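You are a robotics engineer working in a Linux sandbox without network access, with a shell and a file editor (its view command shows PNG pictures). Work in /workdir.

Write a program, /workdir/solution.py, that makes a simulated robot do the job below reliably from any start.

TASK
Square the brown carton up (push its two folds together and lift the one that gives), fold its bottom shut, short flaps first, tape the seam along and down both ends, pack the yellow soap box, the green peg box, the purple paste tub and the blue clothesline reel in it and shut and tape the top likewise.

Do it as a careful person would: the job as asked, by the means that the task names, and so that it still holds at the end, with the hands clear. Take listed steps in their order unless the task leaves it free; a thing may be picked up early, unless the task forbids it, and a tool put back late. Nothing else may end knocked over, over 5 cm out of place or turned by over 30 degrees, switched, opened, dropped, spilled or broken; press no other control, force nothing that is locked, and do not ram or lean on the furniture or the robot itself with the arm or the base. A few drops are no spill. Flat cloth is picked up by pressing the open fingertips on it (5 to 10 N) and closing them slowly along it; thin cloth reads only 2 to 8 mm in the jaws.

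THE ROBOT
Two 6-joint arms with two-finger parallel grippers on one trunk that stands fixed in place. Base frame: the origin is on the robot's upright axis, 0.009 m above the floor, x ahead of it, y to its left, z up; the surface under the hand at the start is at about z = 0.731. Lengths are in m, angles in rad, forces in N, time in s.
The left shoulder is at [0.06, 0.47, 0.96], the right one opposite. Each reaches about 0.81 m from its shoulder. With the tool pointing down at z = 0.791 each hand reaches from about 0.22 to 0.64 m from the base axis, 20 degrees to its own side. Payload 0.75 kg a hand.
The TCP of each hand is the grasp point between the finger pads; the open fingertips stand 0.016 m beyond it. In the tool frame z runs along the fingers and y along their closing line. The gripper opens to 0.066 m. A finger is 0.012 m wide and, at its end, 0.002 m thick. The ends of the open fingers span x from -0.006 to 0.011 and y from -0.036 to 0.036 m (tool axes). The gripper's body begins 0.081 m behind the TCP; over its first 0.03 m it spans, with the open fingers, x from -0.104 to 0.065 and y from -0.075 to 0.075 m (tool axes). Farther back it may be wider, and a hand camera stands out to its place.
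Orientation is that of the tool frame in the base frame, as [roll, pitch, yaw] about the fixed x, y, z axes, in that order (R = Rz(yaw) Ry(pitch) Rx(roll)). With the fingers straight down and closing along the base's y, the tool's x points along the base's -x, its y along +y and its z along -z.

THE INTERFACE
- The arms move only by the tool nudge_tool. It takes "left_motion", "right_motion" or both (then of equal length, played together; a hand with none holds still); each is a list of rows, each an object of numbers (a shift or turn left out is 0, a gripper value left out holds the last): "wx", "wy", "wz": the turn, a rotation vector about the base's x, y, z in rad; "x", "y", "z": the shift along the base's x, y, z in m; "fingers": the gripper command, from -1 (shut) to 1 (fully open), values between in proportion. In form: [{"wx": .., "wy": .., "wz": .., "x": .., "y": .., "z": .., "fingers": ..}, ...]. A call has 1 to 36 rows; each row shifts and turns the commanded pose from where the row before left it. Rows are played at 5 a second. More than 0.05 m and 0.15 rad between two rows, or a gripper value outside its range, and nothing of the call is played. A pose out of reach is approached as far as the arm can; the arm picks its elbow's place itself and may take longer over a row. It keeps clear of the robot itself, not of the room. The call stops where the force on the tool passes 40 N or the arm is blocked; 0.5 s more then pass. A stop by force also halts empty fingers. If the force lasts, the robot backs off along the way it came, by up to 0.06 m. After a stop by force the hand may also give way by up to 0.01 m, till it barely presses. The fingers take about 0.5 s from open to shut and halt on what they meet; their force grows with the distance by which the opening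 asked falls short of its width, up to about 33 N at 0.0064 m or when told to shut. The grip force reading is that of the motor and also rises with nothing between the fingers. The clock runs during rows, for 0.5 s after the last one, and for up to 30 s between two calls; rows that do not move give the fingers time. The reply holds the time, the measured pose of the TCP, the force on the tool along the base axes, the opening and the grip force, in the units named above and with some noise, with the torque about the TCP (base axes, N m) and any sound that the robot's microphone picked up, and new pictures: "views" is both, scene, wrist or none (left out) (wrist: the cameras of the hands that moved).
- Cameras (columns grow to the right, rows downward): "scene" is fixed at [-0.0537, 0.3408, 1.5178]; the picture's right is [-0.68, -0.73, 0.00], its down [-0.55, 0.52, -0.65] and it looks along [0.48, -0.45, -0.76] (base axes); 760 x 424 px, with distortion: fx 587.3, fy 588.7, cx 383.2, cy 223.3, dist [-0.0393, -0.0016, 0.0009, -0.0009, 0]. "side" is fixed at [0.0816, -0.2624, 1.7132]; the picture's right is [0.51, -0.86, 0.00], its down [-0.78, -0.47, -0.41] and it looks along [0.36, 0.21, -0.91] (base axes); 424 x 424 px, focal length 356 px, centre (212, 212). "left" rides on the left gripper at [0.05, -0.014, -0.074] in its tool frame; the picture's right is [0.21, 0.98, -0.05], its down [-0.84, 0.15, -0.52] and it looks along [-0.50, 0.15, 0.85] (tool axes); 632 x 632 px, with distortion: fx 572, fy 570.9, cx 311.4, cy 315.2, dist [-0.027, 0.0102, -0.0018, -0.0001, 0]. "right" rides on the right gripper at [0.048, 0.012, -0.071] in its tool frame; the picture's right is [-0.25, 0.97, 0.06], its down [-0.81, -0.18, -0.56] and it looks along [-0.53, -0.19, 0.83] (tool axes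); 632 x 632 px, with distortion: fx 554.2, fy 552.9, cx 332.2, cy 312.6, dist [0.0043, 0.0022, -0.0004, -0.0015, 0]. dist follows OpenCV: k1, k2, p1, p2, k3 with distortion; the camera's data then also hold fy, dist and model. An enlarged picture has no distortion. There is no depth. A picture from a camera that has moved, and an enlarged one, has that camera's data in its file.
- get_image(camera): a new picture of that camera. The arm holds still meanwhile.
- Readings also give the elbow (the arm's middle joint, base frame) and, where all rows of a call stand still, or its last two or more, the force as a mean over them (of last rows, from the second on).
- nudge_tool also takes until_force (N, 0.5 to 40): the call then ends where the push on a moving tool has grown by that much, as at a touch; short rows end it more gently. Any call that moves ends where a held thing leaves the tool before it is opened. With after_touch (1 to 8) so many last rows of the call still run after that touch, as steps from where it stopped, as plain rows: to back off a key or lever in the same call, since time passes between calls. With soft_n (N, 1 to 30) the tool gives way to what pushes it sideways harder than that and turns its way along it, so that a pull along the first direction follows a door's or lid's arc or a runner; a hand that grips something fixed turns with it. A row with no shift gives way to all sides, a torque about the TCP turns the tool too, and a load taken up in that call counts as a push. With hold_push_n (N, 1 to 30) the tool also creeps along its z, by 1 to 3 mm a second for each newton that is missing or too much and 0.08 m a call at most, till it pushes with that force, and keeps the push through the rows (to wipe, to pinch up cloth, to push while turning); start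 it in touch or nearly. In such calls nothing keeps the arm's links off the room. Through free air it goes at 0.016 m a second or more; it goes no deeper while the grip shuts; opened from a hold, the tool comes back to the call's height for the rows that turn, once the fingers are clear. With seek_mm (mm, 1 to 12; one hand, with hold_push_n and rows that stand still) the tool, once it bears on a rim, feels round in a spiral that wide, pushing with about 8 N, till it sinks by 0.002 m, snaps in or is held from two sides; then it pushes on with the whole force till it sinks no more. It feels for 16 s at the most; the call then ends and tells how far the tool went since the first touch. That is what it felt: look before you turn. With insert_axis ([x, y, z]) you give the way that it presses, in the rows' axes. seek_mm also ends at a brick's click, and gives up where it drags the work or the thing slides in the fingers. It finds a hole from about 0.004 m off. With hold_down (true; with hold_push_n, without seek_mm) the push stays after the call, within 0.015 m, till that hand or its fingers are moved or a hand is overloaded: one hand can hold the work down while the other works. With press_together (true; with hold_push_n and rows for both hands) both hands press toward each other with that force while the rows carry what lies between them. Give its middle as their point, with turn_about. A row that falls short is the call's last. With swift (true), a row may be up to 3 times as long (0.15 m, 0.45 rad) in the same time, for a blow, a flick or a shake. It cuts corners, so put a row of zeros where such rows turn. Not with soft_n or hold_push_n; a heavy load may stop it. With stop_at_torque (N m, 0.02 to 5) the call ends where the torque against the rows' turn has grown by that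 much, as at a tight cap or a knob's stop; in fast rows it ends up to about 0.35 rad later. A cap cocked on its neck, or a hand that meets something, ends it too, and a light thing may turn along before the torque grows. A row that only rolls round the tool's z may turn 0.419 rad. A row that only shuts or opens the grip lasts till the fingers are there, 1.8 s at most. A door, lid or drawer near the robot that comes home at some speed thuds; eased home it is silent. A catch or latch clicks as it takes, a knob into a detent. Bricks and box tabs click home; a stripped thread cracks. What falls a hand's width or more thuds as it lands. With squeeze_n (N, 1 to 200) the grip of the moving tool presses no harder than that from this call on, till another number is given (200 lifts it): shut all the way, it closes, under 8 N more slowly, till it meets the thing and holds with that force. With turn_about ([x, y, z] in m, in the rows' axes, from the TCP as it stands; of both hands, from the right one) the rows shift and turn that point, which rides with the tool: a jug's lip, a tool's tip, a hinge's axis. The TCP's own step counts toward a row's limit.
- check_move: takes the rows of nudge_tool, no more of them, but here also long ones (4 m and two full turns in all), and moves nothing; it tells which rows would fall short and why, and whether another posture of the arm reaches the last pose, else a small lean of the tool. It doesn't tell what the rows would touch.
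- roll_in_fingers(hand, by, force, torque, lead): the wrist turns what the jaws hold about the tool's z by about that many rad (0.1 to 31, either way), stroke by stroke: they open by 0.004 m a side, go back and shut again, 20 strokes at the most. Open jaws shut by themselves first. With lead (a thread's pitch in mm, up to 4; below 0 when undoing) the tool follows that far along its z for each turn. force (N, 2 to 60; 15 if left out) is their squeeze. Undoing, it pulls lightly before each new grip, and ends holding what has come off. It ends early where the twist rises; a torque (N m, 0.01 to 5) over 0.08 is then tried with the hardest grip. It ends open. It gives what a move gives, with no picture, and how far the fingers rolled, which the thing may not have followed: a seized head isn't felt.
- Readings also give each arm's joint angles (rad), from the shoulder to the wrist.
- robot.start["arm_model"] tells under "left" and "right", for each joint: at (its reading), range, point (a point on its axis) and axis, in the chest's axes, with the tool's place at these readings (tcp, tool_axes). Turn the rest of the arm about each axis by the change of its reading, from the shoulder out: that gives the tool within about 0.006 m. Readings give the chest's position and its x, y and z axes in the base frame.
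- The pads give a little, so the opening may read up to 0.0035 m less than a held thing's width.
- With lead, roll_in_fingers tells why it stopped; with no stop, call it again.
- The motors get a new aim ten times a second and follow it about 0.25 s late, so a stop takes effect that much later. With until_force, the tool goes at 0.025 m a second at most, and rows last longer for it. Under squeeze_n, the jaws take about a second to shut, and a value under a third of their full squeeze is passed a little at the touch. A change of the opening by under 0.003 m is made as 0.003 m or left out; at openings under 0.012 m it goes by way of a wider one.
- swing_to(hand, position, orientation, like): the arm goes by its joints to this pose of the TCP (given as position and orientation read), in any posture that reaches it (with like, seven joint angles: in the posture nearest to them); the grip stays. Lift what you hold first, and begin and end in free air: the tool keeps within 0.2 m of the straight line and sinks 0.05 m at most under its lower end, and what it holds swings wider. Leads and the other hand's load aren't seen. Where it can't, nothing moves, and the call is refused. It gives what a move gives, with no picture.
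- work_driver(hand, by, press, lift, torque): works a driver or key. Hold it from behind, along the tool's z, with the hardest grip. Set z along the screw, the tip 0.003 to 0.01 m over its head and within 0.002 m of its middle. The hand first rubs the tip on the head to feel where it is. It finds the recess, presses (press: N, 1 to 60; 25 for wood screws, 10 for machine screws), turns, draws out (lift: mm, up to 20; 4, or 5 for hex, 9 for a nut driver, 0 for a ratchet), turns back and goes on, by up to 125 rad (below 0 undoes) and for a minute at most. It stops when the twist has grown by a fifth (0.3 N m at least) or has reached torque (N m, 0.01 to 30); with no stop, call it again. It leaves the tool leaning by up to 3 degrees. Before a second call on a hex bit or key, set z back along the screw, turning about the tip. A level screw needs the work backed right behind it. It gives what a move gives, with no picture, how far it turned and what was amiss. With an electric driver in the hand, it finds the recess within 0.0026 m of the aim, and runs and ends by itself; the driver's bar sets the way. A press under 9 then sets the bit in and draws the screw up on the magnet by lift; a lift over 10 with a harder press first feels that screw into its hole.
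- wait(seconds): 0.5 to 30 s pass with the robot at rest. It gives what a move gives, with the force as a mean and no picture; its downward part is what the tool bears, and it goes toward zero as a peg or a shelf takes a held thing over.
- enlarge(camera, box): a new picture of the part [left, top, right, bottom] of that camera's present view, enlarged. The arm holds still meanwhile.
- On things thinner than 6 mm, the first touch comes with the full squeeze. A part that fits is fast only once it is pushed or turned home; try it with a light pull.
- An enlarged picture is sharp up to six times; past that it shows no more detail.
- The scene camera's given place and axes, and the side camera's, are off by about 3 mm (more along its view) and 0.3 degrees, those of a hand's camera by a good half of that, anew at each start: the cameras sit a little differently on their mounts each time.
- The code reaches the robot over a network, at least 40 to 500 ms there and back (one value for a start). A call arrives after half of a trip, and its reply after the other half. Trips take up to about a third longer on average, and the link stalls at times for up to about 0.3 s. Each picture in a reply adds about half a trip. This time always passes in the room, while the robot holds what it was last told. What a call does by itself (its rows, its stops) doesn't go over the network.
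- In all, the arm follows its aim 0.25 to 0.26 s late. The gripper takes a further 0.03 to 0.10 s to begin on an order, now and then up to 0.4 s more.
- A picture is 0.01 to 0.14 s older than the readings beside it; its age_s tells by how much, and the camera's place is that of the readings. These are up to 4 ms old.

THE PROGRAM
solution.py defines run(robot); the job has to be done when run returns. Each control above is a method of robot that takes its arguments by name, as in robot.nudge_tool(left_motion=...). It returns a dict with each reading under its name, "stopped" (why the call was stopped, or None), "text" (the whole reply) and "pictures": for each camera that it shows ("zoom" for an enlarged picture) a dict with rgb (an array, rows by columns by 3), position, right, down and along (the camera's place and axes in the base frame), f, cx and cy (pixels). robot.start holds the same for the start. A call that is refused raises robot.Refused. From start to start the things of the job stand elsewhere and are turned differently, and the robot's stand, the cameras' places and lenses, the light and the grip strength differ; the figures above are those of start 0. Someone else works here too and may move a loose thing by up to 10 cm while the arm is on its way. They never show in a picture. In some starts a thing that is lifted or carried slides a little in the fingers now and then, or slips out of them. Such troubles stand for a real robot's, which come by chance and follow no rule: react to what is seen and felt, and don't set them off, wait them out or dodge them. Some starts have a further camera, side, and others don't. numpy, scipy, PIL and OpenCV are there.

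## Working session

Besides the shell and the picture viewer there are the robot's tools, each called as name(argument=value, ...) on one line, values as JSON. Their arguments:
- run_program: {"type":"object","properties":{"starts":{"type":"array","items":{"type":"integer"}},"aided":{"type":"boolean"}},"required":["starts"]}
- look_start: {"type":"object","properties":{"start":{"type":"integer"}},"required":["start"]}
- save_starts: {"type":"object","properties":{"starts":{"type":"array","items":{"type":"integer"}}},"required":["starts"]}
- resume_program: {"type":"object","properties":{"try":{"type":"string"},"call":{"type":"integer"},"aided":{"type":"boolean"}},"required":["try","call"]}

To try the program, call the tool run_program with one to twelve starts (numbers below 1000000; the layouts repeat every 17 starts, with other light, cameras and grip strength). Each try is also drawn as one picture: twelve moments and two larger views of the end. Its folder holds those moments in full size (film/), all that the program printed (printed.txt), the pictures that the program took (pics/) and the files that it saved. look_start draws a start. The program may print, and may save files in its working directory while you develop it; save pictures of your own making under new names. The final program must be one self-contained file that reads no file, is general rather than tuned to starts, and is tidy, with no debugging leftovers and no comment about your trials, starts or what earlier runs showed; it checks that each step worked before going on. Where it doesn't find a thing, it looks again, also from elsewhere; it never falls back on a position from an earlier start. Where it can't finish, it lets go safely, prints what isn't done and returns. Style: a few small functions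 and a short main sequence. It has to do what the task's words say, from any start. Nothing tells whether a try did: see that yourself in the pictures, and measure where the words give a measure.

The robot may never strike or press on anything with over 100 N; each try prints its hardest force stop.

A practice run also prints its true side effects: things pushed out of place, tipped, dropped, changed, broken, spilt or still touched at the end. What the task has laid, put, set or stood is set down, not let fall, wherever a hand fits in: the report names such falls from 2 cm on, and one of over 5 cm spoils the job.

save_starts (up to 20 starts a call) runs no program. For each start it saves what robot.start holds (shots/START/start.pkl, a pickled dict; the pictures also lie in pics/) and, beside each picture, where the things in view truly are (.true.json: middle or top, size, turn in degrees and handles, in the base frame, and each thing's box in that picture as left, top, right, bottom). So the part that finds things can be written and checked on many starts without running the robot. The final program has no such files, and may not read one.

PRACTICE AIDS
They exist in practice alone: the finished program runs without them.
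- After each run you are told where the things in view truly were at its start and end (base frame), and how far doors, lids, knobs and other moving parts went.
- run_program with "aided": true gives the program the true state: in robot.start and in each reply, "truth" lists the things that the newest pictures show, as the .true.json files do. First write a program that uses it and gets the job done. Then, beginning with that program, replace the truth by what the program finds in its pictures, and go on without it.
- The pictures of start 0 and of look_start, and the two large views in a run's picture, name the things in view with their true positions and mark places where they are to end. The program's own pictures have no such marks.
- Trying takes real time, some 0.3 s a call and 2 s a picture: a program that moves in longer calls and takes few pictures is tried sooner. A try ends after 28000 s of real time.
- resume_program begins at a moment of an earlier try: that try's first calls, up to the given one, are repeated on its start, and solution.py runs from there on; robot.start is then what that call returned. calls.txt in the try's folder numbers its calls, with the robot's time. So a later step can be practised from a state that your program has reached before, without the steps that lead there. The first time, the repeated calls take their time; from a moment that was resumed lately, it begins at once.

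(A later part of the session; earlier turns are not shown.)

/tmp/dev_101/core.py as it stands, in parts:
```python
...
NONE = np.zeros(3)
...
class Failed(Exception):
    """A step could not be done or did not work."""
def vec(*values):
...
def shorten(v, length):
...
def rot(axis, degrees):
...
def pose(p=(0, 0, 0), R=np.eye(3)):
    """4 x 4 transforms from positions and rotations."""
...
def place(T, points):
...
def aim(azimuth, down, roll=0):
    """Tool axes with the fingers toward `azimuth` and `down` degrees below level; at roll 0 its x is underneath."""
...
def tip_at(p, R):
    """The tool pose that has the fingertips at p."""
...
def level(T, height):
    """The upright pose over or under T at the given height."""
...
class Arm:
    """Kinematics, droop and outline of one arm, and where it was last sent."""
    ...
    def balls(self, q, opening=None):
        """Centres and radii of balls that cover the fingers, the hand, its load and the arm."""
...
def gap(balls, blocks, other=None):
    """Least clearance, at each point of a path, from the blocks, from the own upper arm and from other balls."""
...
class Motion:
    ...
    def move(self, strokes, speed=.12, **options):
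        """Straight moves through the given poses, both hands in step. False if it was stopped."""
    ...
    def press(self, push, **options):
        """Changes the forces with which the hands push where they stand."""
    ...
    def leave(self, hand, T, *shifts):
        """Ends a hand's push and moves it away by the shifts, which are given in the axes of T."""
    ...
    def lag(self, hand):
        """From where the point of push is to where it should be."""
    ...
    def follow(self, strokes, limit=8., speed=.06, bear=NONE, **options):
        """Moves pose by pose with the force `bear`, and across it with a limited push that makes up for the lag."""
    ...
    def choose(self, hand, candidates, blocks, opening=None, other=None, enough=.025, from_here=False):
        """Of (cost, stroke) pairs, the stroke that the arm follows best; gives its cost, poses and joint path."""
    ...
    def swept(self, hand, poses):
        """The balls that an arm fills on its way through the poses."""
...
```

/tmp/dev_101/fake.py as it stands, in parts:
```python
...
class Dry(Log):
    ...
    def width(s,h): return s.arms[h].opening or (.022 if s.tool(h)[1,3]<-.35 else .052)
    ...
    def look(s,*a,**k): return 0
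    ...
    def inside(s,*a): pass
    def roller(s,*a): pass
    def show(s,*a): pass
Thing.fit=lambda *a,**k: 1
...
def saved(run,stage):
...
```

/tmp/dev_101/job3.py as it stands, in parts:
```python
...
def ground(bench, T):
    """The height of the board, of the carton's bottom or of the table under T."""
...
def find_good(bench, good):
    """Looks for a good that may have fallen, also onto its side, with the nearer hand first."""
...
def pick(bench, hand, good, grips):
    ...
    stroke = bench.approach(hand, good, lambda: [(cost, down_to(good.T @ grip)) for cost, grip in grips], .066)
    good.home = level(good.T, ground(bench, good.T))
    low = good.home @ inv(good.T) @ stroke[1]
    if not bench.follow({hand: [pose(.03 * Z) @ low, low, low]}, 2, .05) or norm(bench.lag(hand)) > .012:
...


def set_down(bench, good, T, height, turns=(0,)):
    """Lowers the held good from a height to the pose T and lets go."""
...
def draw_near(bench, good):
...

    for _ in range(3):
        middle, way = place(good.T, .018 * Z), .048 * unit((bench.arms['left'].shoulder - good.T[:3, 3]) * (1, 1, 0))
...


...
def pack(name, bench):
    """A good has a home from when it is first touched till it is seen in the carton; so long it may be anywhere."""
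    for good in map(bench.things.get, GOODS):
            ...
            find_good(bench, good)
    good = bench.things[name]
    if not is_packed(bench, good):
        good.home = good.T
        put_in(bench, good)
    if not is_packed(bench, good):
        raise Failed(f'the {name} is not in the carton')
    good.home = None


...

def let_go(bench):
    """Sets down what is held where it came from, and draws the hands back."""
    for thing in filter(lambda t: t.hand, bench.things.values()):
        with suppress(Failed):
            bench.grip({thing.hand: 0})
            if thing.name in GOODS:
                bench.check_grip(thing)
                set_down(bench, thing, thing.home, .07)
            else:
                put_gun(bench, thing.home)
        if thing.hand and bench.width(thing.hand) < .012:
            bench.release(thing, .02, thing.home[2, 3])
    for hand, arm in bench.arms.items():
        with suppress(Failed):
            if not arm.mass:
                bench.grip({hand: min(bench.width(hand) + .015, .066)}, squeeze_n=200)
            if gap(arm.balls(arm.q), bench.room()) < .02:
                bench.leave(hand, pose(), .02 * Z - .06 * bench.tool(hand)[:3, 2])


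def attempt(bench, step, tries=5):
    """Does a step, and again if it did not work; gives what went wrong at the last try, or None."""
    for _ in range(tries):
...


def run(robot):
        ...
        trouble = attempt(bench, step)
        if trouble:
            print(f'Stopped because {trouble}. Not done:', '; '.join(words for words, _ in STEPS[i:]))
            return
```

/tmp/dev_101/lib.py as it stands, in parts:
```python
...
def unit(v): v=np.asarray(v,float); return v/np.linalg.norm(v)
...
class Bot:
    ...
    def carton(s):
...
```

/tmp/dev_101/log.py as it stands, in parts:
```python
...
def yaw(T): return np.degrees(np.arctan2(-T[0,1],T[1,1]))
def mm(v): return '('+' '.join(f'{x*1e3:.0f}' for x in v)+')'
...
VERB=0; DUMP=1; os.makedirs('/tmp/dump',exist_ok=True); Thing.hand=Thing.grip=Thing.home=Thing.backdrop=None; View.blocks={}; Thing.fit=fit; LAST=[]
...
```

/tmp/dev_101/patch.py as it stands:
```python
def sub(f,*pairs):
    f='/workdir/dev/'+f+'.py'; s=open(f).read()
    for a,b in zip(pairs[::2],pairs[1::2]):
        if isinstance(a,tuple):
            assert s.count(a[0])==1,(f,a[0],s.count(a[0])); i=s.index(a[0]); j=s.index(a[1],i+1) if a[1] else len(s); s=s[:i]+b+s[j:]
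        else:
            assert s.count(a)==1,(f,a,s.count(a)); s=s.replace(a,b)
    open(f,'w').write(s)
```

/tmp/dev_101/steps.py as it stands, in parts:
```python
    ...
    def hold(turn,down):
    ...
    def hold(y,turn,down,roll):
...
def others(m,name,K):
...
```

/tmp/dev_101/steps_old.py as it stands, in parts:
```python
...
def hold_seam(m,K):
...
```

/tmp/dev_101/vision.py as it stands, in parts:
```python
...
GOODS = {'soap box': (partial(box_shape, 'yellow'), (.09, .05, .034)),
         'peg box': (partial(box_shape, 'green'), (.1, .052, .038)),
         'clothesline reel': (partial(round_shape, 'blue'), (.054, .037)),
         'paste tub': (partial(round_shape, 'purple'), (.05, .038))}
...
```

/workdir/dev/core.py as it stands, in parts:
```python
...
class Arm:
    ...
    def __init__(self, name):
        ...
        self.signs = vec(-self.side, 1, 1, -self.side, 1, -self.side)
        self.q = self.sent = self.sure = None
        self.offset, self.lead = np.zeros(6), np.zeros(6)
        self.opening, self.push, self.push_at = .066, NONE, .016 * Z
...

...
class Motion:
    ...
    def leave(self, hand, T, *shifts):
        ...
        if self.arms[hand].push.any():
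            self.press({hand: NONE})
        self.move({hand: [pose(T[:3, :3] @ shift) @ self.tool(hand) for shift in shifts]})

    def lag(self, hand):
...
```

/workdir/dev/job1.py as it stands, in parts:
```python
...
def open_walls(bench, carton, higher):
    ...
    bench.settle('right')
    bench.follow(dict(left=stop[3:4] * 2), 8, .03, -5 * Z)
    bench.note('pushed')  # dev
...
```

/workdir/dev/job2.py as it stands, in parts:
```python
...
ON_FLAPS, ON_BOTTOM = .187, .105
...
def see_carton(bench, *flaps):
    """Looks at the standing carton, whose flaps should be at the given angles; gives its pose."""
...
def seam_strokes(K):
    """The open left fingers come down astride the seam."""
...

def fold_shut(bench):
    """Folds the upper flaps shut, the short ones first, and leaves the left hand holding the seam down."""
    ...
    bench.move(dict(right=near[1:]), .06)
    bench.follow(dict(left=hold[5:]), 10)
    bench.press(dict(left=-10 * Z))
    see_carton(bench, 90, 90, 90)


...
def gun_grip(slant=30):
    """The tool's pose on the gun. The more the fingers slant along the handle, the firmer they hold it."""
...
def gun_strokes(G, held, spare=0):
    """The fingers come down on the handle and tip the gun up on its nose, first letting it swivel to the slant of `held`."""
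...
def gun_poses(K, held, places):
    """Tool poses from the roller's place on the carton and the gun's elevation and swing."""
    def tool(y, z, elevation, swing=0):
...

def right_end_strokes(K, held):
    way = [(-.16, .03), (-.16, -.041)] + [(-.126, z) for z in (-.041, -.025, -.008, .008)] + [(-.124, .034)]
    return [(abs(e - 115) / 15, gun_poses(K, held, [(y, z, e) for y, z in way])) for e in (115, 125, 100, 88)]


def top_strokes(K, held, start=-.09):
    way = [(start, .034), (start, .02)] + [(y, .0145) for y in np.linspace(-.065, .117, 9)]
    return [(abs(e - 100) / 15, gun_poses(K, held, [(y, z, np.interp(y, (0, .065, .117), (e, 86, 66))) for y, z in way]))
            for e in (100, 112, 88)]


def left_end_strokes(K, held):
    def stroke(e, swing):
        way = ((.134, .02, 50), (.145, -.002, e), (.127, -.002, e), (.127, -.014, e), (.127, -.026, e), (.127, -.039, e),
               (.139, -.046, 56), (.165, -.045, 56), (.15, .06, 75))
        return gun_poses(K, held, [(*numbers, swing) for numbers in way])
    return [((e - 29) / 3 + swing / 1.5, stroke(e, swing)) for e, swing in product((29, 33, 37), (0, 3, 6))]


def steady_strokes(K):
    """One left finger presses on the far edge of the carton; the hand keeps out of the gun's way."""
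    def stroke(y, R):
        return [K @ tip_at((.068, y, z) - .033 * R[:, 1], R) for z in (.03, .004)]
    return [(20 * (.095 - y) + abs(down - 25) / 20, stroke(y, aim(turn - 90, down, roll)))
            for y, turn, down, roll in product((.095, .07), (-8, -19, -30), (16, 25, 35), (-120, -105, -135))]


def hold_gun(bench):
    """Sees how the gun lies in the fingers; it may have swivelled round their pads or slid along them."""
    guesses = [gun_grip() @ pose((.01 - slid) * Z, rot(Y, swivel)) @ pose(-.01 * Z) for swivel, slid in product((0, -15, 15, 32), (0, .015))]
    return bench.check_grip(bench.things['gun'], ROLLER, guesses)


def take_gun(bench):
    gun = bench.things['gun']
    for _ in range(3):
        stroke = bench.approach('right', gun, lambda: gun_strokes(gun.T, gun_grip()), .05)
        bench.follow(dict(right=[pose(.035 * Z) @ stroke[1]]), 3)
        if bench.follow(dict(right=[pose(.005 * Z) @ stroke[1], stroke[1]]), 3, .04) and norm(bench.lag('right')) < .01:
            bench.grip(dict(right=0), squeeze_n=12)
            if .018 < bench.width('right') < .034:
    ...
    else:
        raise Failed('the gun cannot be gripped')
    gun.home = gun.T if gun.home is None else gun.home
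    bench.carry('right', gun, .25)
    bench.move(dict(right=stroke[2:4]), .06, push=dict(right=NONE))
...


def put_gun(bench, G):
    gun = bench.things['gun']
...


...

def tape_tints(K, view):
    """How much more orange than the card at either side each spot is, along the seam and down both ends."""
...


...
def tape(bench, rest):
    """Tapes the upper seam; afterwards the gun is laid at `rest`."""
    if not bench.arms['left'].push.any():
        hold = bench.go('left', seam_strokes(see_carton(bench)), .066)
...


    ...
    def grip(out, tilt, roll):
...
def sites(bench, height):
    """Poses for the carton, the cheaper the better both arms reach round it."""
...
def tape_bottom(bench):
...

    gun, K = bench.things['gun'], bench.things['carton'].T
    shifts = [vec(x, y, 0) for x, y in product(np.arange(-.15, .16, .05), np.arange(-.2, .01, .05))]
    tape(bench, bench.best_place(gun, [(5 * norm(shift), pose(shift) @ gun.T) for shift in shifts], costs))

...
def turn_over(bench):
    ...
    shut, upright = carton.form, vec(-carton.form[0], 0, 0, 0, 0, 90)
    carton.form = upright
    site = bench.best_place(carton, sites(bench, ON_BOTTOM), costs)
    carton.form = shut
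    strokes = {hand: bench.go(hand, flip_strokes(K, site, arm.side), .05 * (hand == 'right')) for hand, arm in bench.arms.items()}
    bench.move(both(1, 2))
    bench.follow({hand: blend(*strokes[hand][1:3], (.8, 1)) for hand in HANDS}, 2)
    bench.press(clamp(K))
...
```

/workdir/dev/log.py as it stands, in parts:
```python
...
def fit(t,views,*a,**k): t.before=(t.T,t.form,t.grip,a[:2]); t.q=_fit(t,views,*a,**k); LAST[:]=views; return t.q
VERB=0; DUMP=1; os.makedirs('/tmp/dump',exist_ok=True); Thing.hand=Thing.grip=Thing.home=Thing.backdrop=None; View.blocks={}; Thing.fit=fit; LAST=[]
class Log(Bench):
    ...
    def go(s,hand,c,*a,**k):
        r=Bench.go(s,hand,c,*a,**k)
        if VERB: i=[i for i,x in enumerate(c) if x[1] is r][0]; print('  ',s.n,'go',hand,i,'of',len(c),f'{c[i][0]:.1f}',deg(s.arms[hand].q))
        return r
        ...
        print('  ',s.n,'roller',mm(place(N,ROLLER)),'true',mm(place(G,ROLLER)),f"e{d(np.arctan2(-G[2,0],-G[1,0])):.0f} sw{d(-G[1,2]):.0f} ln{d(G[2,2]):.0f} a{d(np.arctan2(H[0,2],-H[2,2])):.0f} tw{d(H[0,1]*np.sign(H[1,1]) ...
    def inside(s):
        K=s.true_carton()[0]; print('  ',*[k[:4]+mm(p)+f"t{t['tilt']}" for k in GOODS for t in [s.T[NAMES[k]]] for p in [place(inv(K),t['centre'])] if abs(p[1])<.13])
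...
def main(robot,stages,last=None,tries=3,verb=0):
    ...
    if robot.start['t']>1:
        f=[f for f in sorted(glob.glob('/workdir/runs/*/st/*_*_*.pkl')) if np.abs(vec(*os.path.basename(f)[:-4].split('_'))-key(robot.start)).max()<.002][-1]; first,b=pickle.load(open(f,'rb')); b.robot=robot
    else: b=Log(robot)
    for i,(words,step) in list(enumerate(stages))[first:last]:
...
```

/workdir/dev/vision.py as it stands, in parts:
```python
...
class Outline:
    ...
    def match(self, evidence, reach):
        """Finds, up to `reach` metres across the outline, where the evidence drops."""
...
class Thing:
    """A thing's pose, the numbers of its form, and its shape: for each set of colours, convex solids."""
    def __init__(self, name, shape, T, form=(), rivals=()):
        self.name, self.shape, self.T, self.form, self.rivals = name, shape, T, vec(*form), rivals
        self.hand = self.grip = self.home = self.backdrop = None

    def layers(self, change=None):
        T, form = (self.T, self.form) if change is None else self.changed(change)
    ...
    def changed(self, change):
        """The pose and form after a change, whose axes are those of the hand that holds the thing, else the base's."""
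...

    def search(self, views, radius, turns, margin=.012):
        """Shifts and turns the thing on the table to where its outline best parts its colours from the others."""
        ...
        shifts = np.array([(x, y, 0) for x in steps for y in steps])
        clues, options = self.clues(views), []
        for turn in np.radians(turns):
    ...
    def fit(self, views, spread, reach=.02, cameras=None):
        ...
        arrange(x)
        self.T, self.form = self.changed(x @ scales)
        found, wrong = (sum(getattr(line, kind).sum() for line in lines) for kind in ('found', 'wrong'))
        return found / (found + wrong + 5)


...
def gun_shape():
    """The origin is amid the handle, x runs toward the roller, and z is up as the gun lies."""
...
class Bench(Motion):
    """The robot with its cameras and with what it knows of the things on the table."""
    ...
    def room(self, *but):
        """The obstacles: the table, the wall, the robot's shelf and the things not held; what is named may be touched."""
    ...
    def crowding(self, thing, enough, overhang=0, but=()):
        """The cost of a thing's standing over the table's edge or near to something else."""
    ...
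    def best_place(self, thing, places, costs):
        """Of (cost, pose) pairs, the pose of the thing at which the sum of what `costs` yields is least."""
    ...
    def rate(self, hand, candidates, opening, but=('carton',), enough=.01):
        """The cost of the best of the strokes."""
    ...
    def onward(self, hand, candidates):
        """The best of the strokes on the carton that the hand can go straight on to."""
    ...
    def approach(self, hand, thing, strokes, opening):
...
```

View /tmp/a.png

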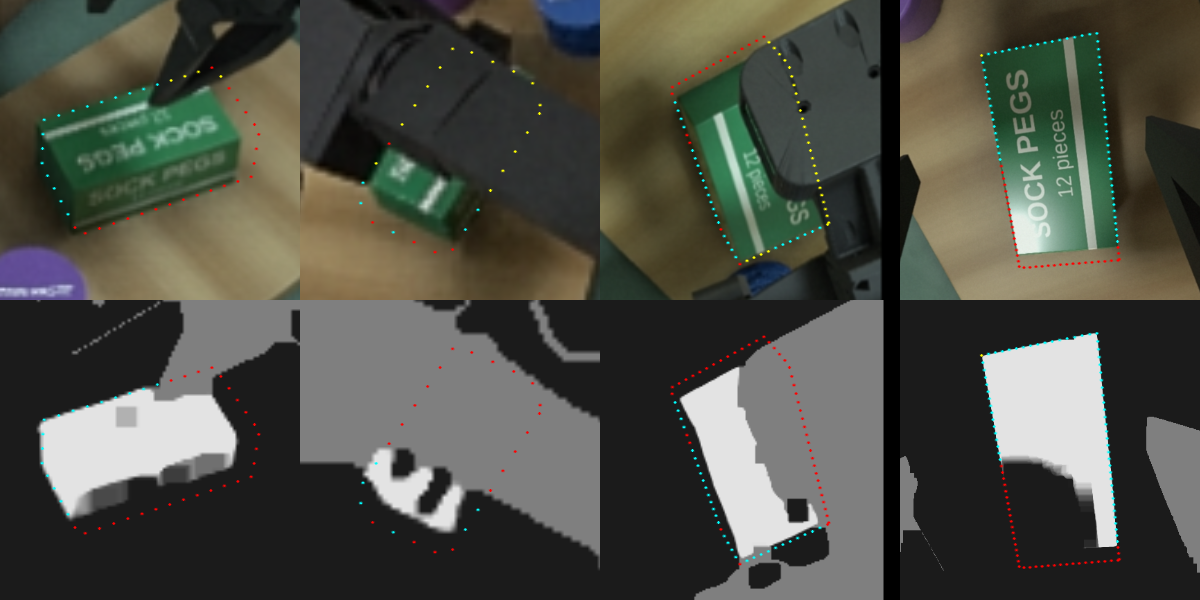

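```bash
cd /workdir/dev && cat > p.py <<'E'
from patch import sub
sub('vision',"""        self.T, self.form = self.changed(x @ scales)
        found""","""        self.T, self.form = self.changed(x @ scales)
        for line, clue in zip(lines, clues):
            line.match(clue[2], .003 if cameras else .006)
        found""",
"        self.hand = self.grip = self.home = self.backdrop = None\n","        self.hand = self.grip = self.home = self.backdrop = None\n        self.astray = False\n",
("    def search(self","        clues, options"),'''    def search(self, views, radius, turns, margin):
        """Shifts and turns the thing on the table to where its outline best parts its colours from the others."""
        steps = np.arange(-radius, radius + 1e-6, margin)
        shifts = np.array([(x, y, 0) for x in steps for y in steps])
''')
sub('core',"        self.q = self.sent = self.sure = None\n","        self.q = self.sent = self.sure = self.holds_seam = None\n",
"""            self.press({hand: NONE})
        self.move({hand: [pose(T[:3""","""            self.press({hand: NONE})
        self.arms[hand].holds_seam = False
        self.move({hand: [pose(T[:3""")
sub('job1',"stop[3:4] * 2), 8, .03, -5 * Z)","stop[3:4] * 2), 6, .03, -2.5 * Z)")
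sub('log',"Thing.hand=Thing.grip","Arm.holds_seam=property(lambda a:a.__dict__.get('hs',a.push[2]==-10),lambda a,v:a.__dict__.update(hs=v)); Thing.astray=False; Thing.hand=Thing.grip",
"b.robot=robot\n","b.robot=robot\n")
sub('job2',
"""    bench.follow(dict(left=hold[5:]), 10)
    bench.press(dict(left=-10 * Z))
    see_carton(bench, 90, 90, 90)
""","""    hold_seam(bench, hold[5:])
""",
"def fold_shut(bench):",'''def hold_seam(bench, stroke):
    """The left hand presses the long flaps down and stays there."""
    bench.follow(dict(left=stroke), 10)
    bench.press(dict(left=-10 * Z))
    print('   seam lag', np.round(bench.lag('left') * 1e3))  # dev
    see_carton(bench, 90, 90, 90)
    bench.arms['left'].holds_seam = True


def fold_shut(bench):''',
("def right_end_strokes","def hold_gun"),'''def right_end_strokes(K, held):
    way = [(-.16, .03), (-.16, -.041)] + [(-.13, z) for z in (-.041, -.024, -.006)] + [(-.148, 0), (-.14, .034)]
    return [(abs(e - 97) / 15, gun_poses(K, held, [(y, z, e) for y, z in way])) for e in (97, 110, 122)]


def top_strokes(K, held):
    way = [(-.1, .034), (-.1, .018)] + [(y, .0145) for y in np.linspace(-.075, .112, 9)]
    return [(abs(e - 102) / 15 + (100 - last) / 30, gun_poses(K, held, [(y, z, np.interp(y, (0, .112), (e, last))) for y, z in way]))
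            for e, last in product((102, 112, 90), (100, 85, 68))]


def left_end_strokes(K, held):
    def stroke(e, swing):
        way = ((.12, .028, 68), (.138, .024, 48), (.15, -.002, e), (.13, -.006, e), (.13, -.023, e), (.13, -.04, e),
               (.139, -.046, 56), (.165, -.045, 56), (.15, .06, 75))
        return gun_poses(K, held, [(*numbers, swing) for numbers in way])
    return [(max((e - 27) / 3, (e - 17) / 15) + swing / 1.5, stroke(e, swing)) for e, swing in product((17, 23, 29, 33, 37), (0, 3, 6))]


def steady_strokes(K):
    """One left finger presses on the far flap, as near to the carton's middle as the gun's way allows."""
    def stroke(spot, R):
        return [K @ tip_at((*spot, z) - .033 * R[:, 1], R) for z in (.03, .004)]
    return [(25 * spot[1] + abs(down - 25) / 20, stroke(spot, aim(turn - 90, down, roll))) for spot, turn, down, roll in product(
        ((.055, .02), (.065, .04), (.068, .065), (.068, .095)), (-8, -19, -30), (16, 25, 35), (-120, -105, -135))]


def hoist_strokes(G, sign):
    """The fingers raise the end of the handle till the gun hangs from them; `sign` is that of their y in the gun's axes."""
    def stroke(first, last, shift):
        turned = level(G @ pose(R=rot(Z, 90 - 90 * sign)), 0)[:3, :3] @ aim(0, 90)
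        way = [(0, .08, first), (0, 0, first)] + [(a, 0, first + (last - first) * a / 78) for a in (15, 35, 55, 68, 78)]
        return [pose(place(G, -.025 * X) + shift * (1 - cos) + (.272 * sin + .029 * (cos - 1) + up) * Z, rot(across, pitch) @ turned)
                @ pose(-.007 * Z) for a, up, pitch in way + [(78, .03, last), (78, .03, last + 30)] for cos, _, sin in rot(Y, a)[:1]]

    across, inward = np.cross(Z, G[:3, 0]), unit(vec(*Arm('right').shoulder[:2], G[2, 3]) - G[:3, 3])
    return [(abs(first) / 40 + abs(last + 15) / 60 + 3 * norm(shift - .27 * G[:3, 0]), stroke(first, last, shift))
            for first, last, shift in product((0, 25, -25), (-15, 15, -45, 40, -70), (.27 * G[:3, 0], .1 * G[:3, 0] + .1 * inward))]


''',
("def take_gun","    for _ in range(3):"),'''def find_gun(bench):
    """Looks for the gun anywhere on the table, lying on either face or standing on either edge."""
    def fitted(R):
        gun.T = pose((*spot, bench.table + max(.029, -(corners @ R[2]).min())), R)
        return bench.discover(gun, views, radius, range(0, 360, 12)), gun.T

    gun, corners = bench.things['gun'], np.vstack(gun_shape()['red orange yellow'])
    spots = [(gun.T[:2, 3], .3), ((.42, -.75), .3), ((.38, -.5), .3), ((.35, -.1), .3)]
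    while spots:
        spot, radius = spots.pop(0)
        gun.T = gun.T if radius < .3 else pose((spot[0] - .1, spot[1], bench.table))
        with suppress(Failed):
            bench.watch('right', gun, down=60, distance=.35 + radius / 2)
        views = bench.views(gun, False)
        sure, gun.T = max(map(fitted, (np.eye(3), rot(X, 180), rot(Y, -21) @ rot(X, -90), rot(Y, -7) @ rot(X, 90))), key=lambda seen: seen[0])
        bench.show(gun, f'found {sure:.2f} up{gun.T[2, 1:3].round()}')  # dev
        if sure > .65 and radius < .3:
            return
        if sure > .4 and radius == .3:
            spots.insert(0, (gun.T[:2, 3], .15))
    raise Failed('the gun is not to be seen')


def hoist_gun(bench):
    """Lets the gun dangle from the end of its handle and lays it down right side up where it is easy to take."""
    def laying(G):
        return [(cost, poses[:0:-1]) for cost, poses in hoist_strokes(G, sign)[::2]]

    def costs(G):
        yield bench.crowding(gun, .03)
        yield bench.rate('right', laying(G), .05, ('gun',))
        yield bench.rate('right', gun_strokes(G, gun_grip()), .05, ('gun',), 0)

    gun = bench.things['gun']
    sign = min((1, -1), key=lambda s: bench.rate('right', hoist_strokes(gun.T, s), .05, ('gun',), .003))
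    G = bench.best_place(gun, [(5 * np.hypot(x, y) + abs(turn) / 60, pose((x, y, 0)) @ gun.home @ pose(R=rot(Z, turn)))
                               for x, y, turn in product((0, -.06, .06), (0, -.06, .06), (0, -30, 30))], costs)
    stroke = bench.approach('right', gun, lambda: hoist_strokes(gun.T, sign), .05)
    if not grip_handle(bench, stroke[1]):
        raise Failed('the gun cannot be gripped')
    bench.carry('right', gun, .3)
    bench.move(dict(right=stroke[2:]), .08, push=dict(right=NONE))
    across = sign * bench.tool('right')[:3, 1]
    gun.T = pose(place(bench.tool('right'), .007 * Z) - .025 * Z, np.transpose([-Z, across, np.cross(across, Z)]))
    bench.carry('right', gun, .4)
    bench.check_grip(gun)
    lay_gun(bench, bench.go('right', laying(G), but=('table',), enough=-1), G)


def right_gun(bench):
    """Finds a gun that may have fallen, and tips, slides or turns it over till it can be taken."""
    gun = bench.things['gun']
    for _ in range(5):
        find_gun(bench)
        face, roll = gun.T[:3, 2], place(gun.T, ROLL)
        print('   costs', bench.rate('right', gun_strokes(gun.T, gun_grip()), .05, ('gun',), 0), bench.rate('right', hoist_strokes(gun.T, 1) + hoist_strokes(gun.T, -1), .05, ('gun',), .003))  # dev
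        if face[2] > .5 and bench.rate('right', gun_strokes(gun.T, gun_grip()), .05, ('gun',), 0) < 5:
            return
        if abs(face[2]) > .5 and bench.rate('right', hoist_strokes(gun.T, 1) + hoist_strokes(gun.T, -1), .05, ('gun',), .003) < 5:
            hoist_gun(bench)
            continue
        top, way = vec(*roll[:2], gun.corners()[:, 2].max() + .002), shorten((place(gun.home, ROLL) - roll) * (1, 1, 0), .1)
        with suppress(Failed):
            bench.drag('right', gun, place(inv(gun.T), top), top + (way if abs(face[2]) > .5 else .07 * face * np.sign(face @ way)), 9)
    raise Failed('the gun lies where it cannot be taken')


def grip_handle(bench, T):
    """Lowers the right hand to T and shuts it loosely; if the handle is not there, it draws back and gives False."""
    bench.follow(dict(right=[pose(.035 * Z) @ T]), 3)
    if bench.follow(dict(right=[pose(.005 * Z) @ T, T]), 3, .04) and norm(bench.lag('right')) < .01:
        bench.grip(dict(right=0), squeeze_n=12)
        if .018 < bench.width('right') < .034:
            return True
    bench.grip(dict(right=.05), squeeze_n=200)
    bench.leave('right', pose(), .08 * Z)
    return False


def take_gun(bench):
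    gun = bench.things['gun']
    if gun.astray:
        right_gun(bench)
''',
("        bench.follow(dict(right=[pose(.035 * Z) @ stroke[1]]), 3)","    else:\n        raise Failed('the gun cannot"),"""        if grip_handle(bench, stroke[1]):
            break
""",
"    gun.home = gun.T if gun.home is None else gun.home\n","    gun.home, gun.astray = gun.T if gun.home is None else gun.home, True\n",
("def put_gun","def tape_tints"),'''def lay_gun(bench, stroke, G):
    """Lowers the gun along the stroke till it rests at G, and lets go."""
    gun = bench.things['gun']
    bench.move(dict(right=stroke[1:]), .05)
    bench.follow(dict(right=[pose(-.004 * Z) @ stroke[-1]]), 2, .03, -5 * Z)
    bench.release(gun, .05, G[2, 3])
    bench.leave('right', G, .09 * Z)
    gun.T = G
    if bench.look(gun) > .03:
        raise Failed('the gun does not lie in its place')
    gun.astray = False


def put_gun(bench, G):
    for _ in range(2):
        stroke = bench.go('right', [(cost, poses[:0:-1]) for cost, poses in gun_strokes(G, hold_gun(bench), .014)], but=(), enough=-.003)
    lay_gun(bench, stroke, G)


def roll(bench, held, normal, force, most, poses):
    """Leads the roller through the poses on a face; gives at how many of them tape was heard to unroll.

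    Where none is heard, it goes deeper till it presses with `most`. The gun may twist in the jaws, which prises them open.
    """
    sunk, aside, laid = 0, NONE, 0
    for T in poses:
        bench.heard, R = '', T[:3, :3] @ held[:3, :3].T
        for _ in range(8):
            bench.follow(dict(right=[pose(sunk * normal - aside) @ T]), 3, .04, force * normal)
            twisted = max(bench.width('right') - .0218, 0) / .00025
            slack = min(twisted, 12) * R @ (np.sign(.3 - normal @ R[:, 1]) * vec(.0006, .0032, 0) + .001 * Z)
            give, short = normal @ bench.arms['right'].give() @ normal, bench.lag('right') @ normal
            aside, felt = slack - slack @ normal * normal, force + short / give
            print(f'{felt:.0f}N{(sunk - short + slack @ normal) * 1e3:.0f}t{twisted:.0f}', end=' ')  # dev
            if 'rip' in bench.heard or felt > most or twisted > 13 or sunk - short + slack @ normal > .016:
                sunk -= max((felt - most + 1) * give, (twisted - 12) * .003, 0)
                break
            sunk += np.clip(1.5 * give - short, .002, .011)
        laid += 'rip' in bench.heard
        bench.rolled(T is poses[-1])  # dev
    return laid


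def ready_gun(bench, K):
    """Takes the gun to the carton's right end. If its weight has swivelled it, a looser grip lets it swing back."""
    held = gun_grip(34)
    start = bench.go('right', [(a + b, end + top) for (a, end), (b, top) in product(right_end_strokes(K, held), top_strokes(K, held))])[0]
    held = hold_gun(bench)
    if place(held, .01 * Z)[2] > -.003:
        raise Failed('the gun has slid in the fingers')
    if held[0, 2] > gun_grip(41)[0, 2]:
        bench.move(dict(right=gun_poses(K, gun_grip(10), [(-.19, .04, 100)])))
        for squeeze in (12, 200):
            bench.grip(dict(right=0), squeeze_n=squeeze)
        bench.move(dict(right=[start]))
        held = hold_gun(bench)
    return held


def run_tape(bench):
    """Runs the gun up the right end, along the seam and down the left end, while the left hand steadies the carton."""
    held = ready_gun(bench, bench.things['carton'].T)
    K = see_carton(bench)
    end = bench.onward('right', right_end_strokes(K, held))
    bench.move(dict(right=end[:2]))
    roll(bench, held, K[:3, 1], 4.5, 6.5, end[2:5])
    bench.move(dict(right=end[5:6]), .05, push=dict(right=NONE))
    bench.move(dict(right=end[6:]), .05)
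    K, held = see_carton(bench), hold_gun(bench)
    top = bench.onward('right', top_strokes(K, held))
    bench.follow(dict(right=top[:1] * 2), 3)
    if roll(bench, held, -Z, 6.5, 11, top[1:5]) < 2:
        raise Failed('the tape does not stick')
    bench.leave('left', K, (0, 0, .04), (.12, .15, .1))
    roll(bench, held, -Z, 7, 11, top[5:])
    bench.leave('right', K, .015 * Z)
    K, held = see_carton(bench), hold_gun(bench)
    end = bench.onward('right', left_end_strokes(K, held))
    steady = bench.go('left', steady_strokes(K), .066, enough=.025, other=bench.swept('right', end[:-1]))
    bench.follow(dict(left=steady[1:]), 3)
    bench.press(dict(left=bench.arms['left'].push - 14 * Z))
    bench.move(dict(right=end[:2]), .06)
    bench.follow(dict(right=end[2:3]), 2, .05)
    roll(bench, held, -K[:3, 1], 4.5, 7, end[3:6])
    bench.move(dict(right=end[6:7]), .05, push=dict(right=NONE))
    bench.move(dict(right=end[7:8]), .05)
    bench.leave('left', K, (0, 0, .04), (.12, .15, .1))
    bench.move(dict(right=end[8:]), .08)


''',
("    if not bench.arms['left'].push.any():","    take_gun(bench)\n    run_tape"),"""    if not bench.arms['left'].holds_seam:
        hold_seam(bench, bench.go('left', seam_strokes(see_carton(bench)), .066)[1:])
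""",
"""    shifts = [vec(x, y, 0) for x, y in product(np.arange(-.15""","""    home = gun.T if gun.home is None else gun.home
    shifts = [vec(x, y, 0) for x, y in product(np.arange(-.15""","pose(shift) @ gun.T) for shift","pose(shift) @ home) for shift",
"""    carton.form = upright
    site = bench.best_place(carton, sites(bench, ON_BOTTOM), costs)
    carton.form = shut
""","""    try:
        carton.form = upright
        site = bench.best_place(carton, sites(bench, ON_BOTTOM), costs)
    finally:
        carton.form = shut
""")
sub('job3',
("def let_go","def attempt"),'''def let_go(bench):
    """Sets down what is held where it came from, and draws the hands back unless they hold the seam."""
    for thing in filter(lambda t: t.hand, bench.things.values()):
        with suppress(Failed):
            bench.press({thing.hand: NONE})
            bench.grip({thing.hand: 0})
            if thing.name in GOODS:
                bench.check_grip(thing)
                set_down(bench, thing, thing.home, .07)
            else:
                put_gun(bench, thing.home)
        if thing.hand and bench.width(thing.hand) < .012:
            bench.release(thing, .02, thing.home[2, 3])
    for arm in filter(lambda a: not a.holds_seam, bench.arms.values()):
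        with suppress(Failed):
            if not arm.mass:
                bench.grip({arm.name: min(bench.width(arm.name) + .015, .066)}, squeeze_n=200)
            if gap(arm.balls(arm.q), bench.room()) < .02:
                bench.leave(arm.name, pose(), .02 * Z - .06 * arm.tool()[:3, 2])


''',"""        if trouble:
""","""        if trouble:
            bench.arms['left'].holds_seam = False
            let_go(bench)
""",
("    \"\"\"A good has a home","    good = bench.things[name]"),'''    """A good counts as astray from when it is first touched till it is seen in the carton."""
    for good in map(bench.things.get, GOODS):
        if good.astray:
            find_good(bench, good)
''',"        good.home = good.T\n        put_in","        good.astray = True\n        put_in","    good.home = None\n","    good.astray = False\n",
"    good.home = level(good.T, ground(bench, good.T))\n","    good.home, good.astray = level(good.T, ground(bench, good.T)), True\n")
sub('log',"    def inside(s):","    def rolled(s,last):\n        if last or VERB==-1: s.roller(0)\n    def inside(s):","if VERB: i=","if VERB>0: i=")
sub('fake',"    def roller(s,*a): pass\n","    def roller(s,*a): pass\n")
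E
python3 p.py; cat d; cat t6.py; cat > t37.py <<'E'
from fake import *
from t11 import info
from job3 import *
for s in sys.argv[1:]:
  for st in (4,11):
    b=saved('098_start'+s,st)
    if not b: continue
    K=b.things['carton'].T; H=gun_grip(34); o=[]
    def on(h,c): r=Bench.onward(b,h,c); o.append(f"#{[i for i,x in enumerate(c) if x[1] is r][0]}:{b.choose(h,c,b.room('carton'),enough=.01,from_here=True)[0]:.1f}"); return r
    def go(h,c,*a,**k):
        if 'other' in k and len(c)>100: x=b.choose(h,c,b.room('carton'),.066,k['other'],.025); o.append(f"steady{np.unravel_index([i for i,y in enumerate(c) if y[1] is x[1]][0],(4,3,3,3))[0]}:{x[0]:.1f}")
        return Bench.go(b,h,c,*a,**k)
    b.onward,b.go=on,go; out=sys.stdout; sys.stdout=open('/dev/null','w')
    try: take_gun(b); run_tape(b)
    except Failed as e: o.append(str(e))
    sys.stdout=out; print(s,st,mm(K[:2,3]),round(yaw(K)),*o)
E
python3 t37.py 26 27 28 29 30 31 32 33
```

```text
#!/bin/bash
# d N.. : dry runs in two processes, compact
cd /workdir/dev; a=(); b=(); i=0; for n in "$@"; do if ((i++%2)); then b+=($n); else a+=($n); fi; done
python3 t6.py ${a[@]} > /tmp/a.txt 2>&1 & python3 t6.py ${b[@]} > /tmp/b.txt 2>&1; wait
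cat /tmp/a.txt /tmp/b.txt | grep -v -E "~~|\^\^|^  File|^    [a-z_].*[(=]" | sed -E 's/[0-9]+N-?[0-9]+ //g; s/felt[^a-zA-Z]*//; s/([0-9])\.([] ])/\1\2/g; s/ 0\./ ./g; s/  +/ /g; s/place //; s/\[ /[/g; s/ \]/]/g' | cut -c1-150
from fake import *
from job3 import *
import sys,traceback,time
for n in map(int,sys.argv[1:]):
    b=Dry(Fake(n)); t=time.time(); print(n,end='')
    try:
        for _,f in STEPS[1:]: f(b)
    except Failed as e: print('FAILED',e,[f'{f.name}:{f.lineno}' for f in traceback.extract_tb(e.__traceback__)[1:]])
    print('   ',round(time.time()-t),'s')
26 4 (348 -228) 18 #0:0.0 #0:0.0 a pose is out of reach
26 11 (424 -177) 24 #0:0.2 #6:4.9 a pose is out of reach
27 4 (340 -236) 17 #0:0.0 #0:0.0 a pose is out of reach
27 11 (398 -232) 19 #0:0.0 #6:4.3 a pose is out of reach
28 4 (327 -261) 14 #0:0.0 #0:0.0 a pose is out of reach
29 4 (332 -251) 17 #0:0.0 #0:0.0 a pose is out of reach
30 4 (316 -218) 19 #0:0.0 #0:0.0 a pose is out of reach
30 11 (390 -199) 24 #0:0.0 #6:4.9 a pose is out of reach
31 4 (370 -232) 21 #0:0.0 #0:0.0 a pose is out of reach
32 4 (344 -245) 18 #0:0.0 #0:0.0 a pose is out of reach
33 4 (338 -226) 16 #0:0.0 #0:0.0 a pose is out of reach
```

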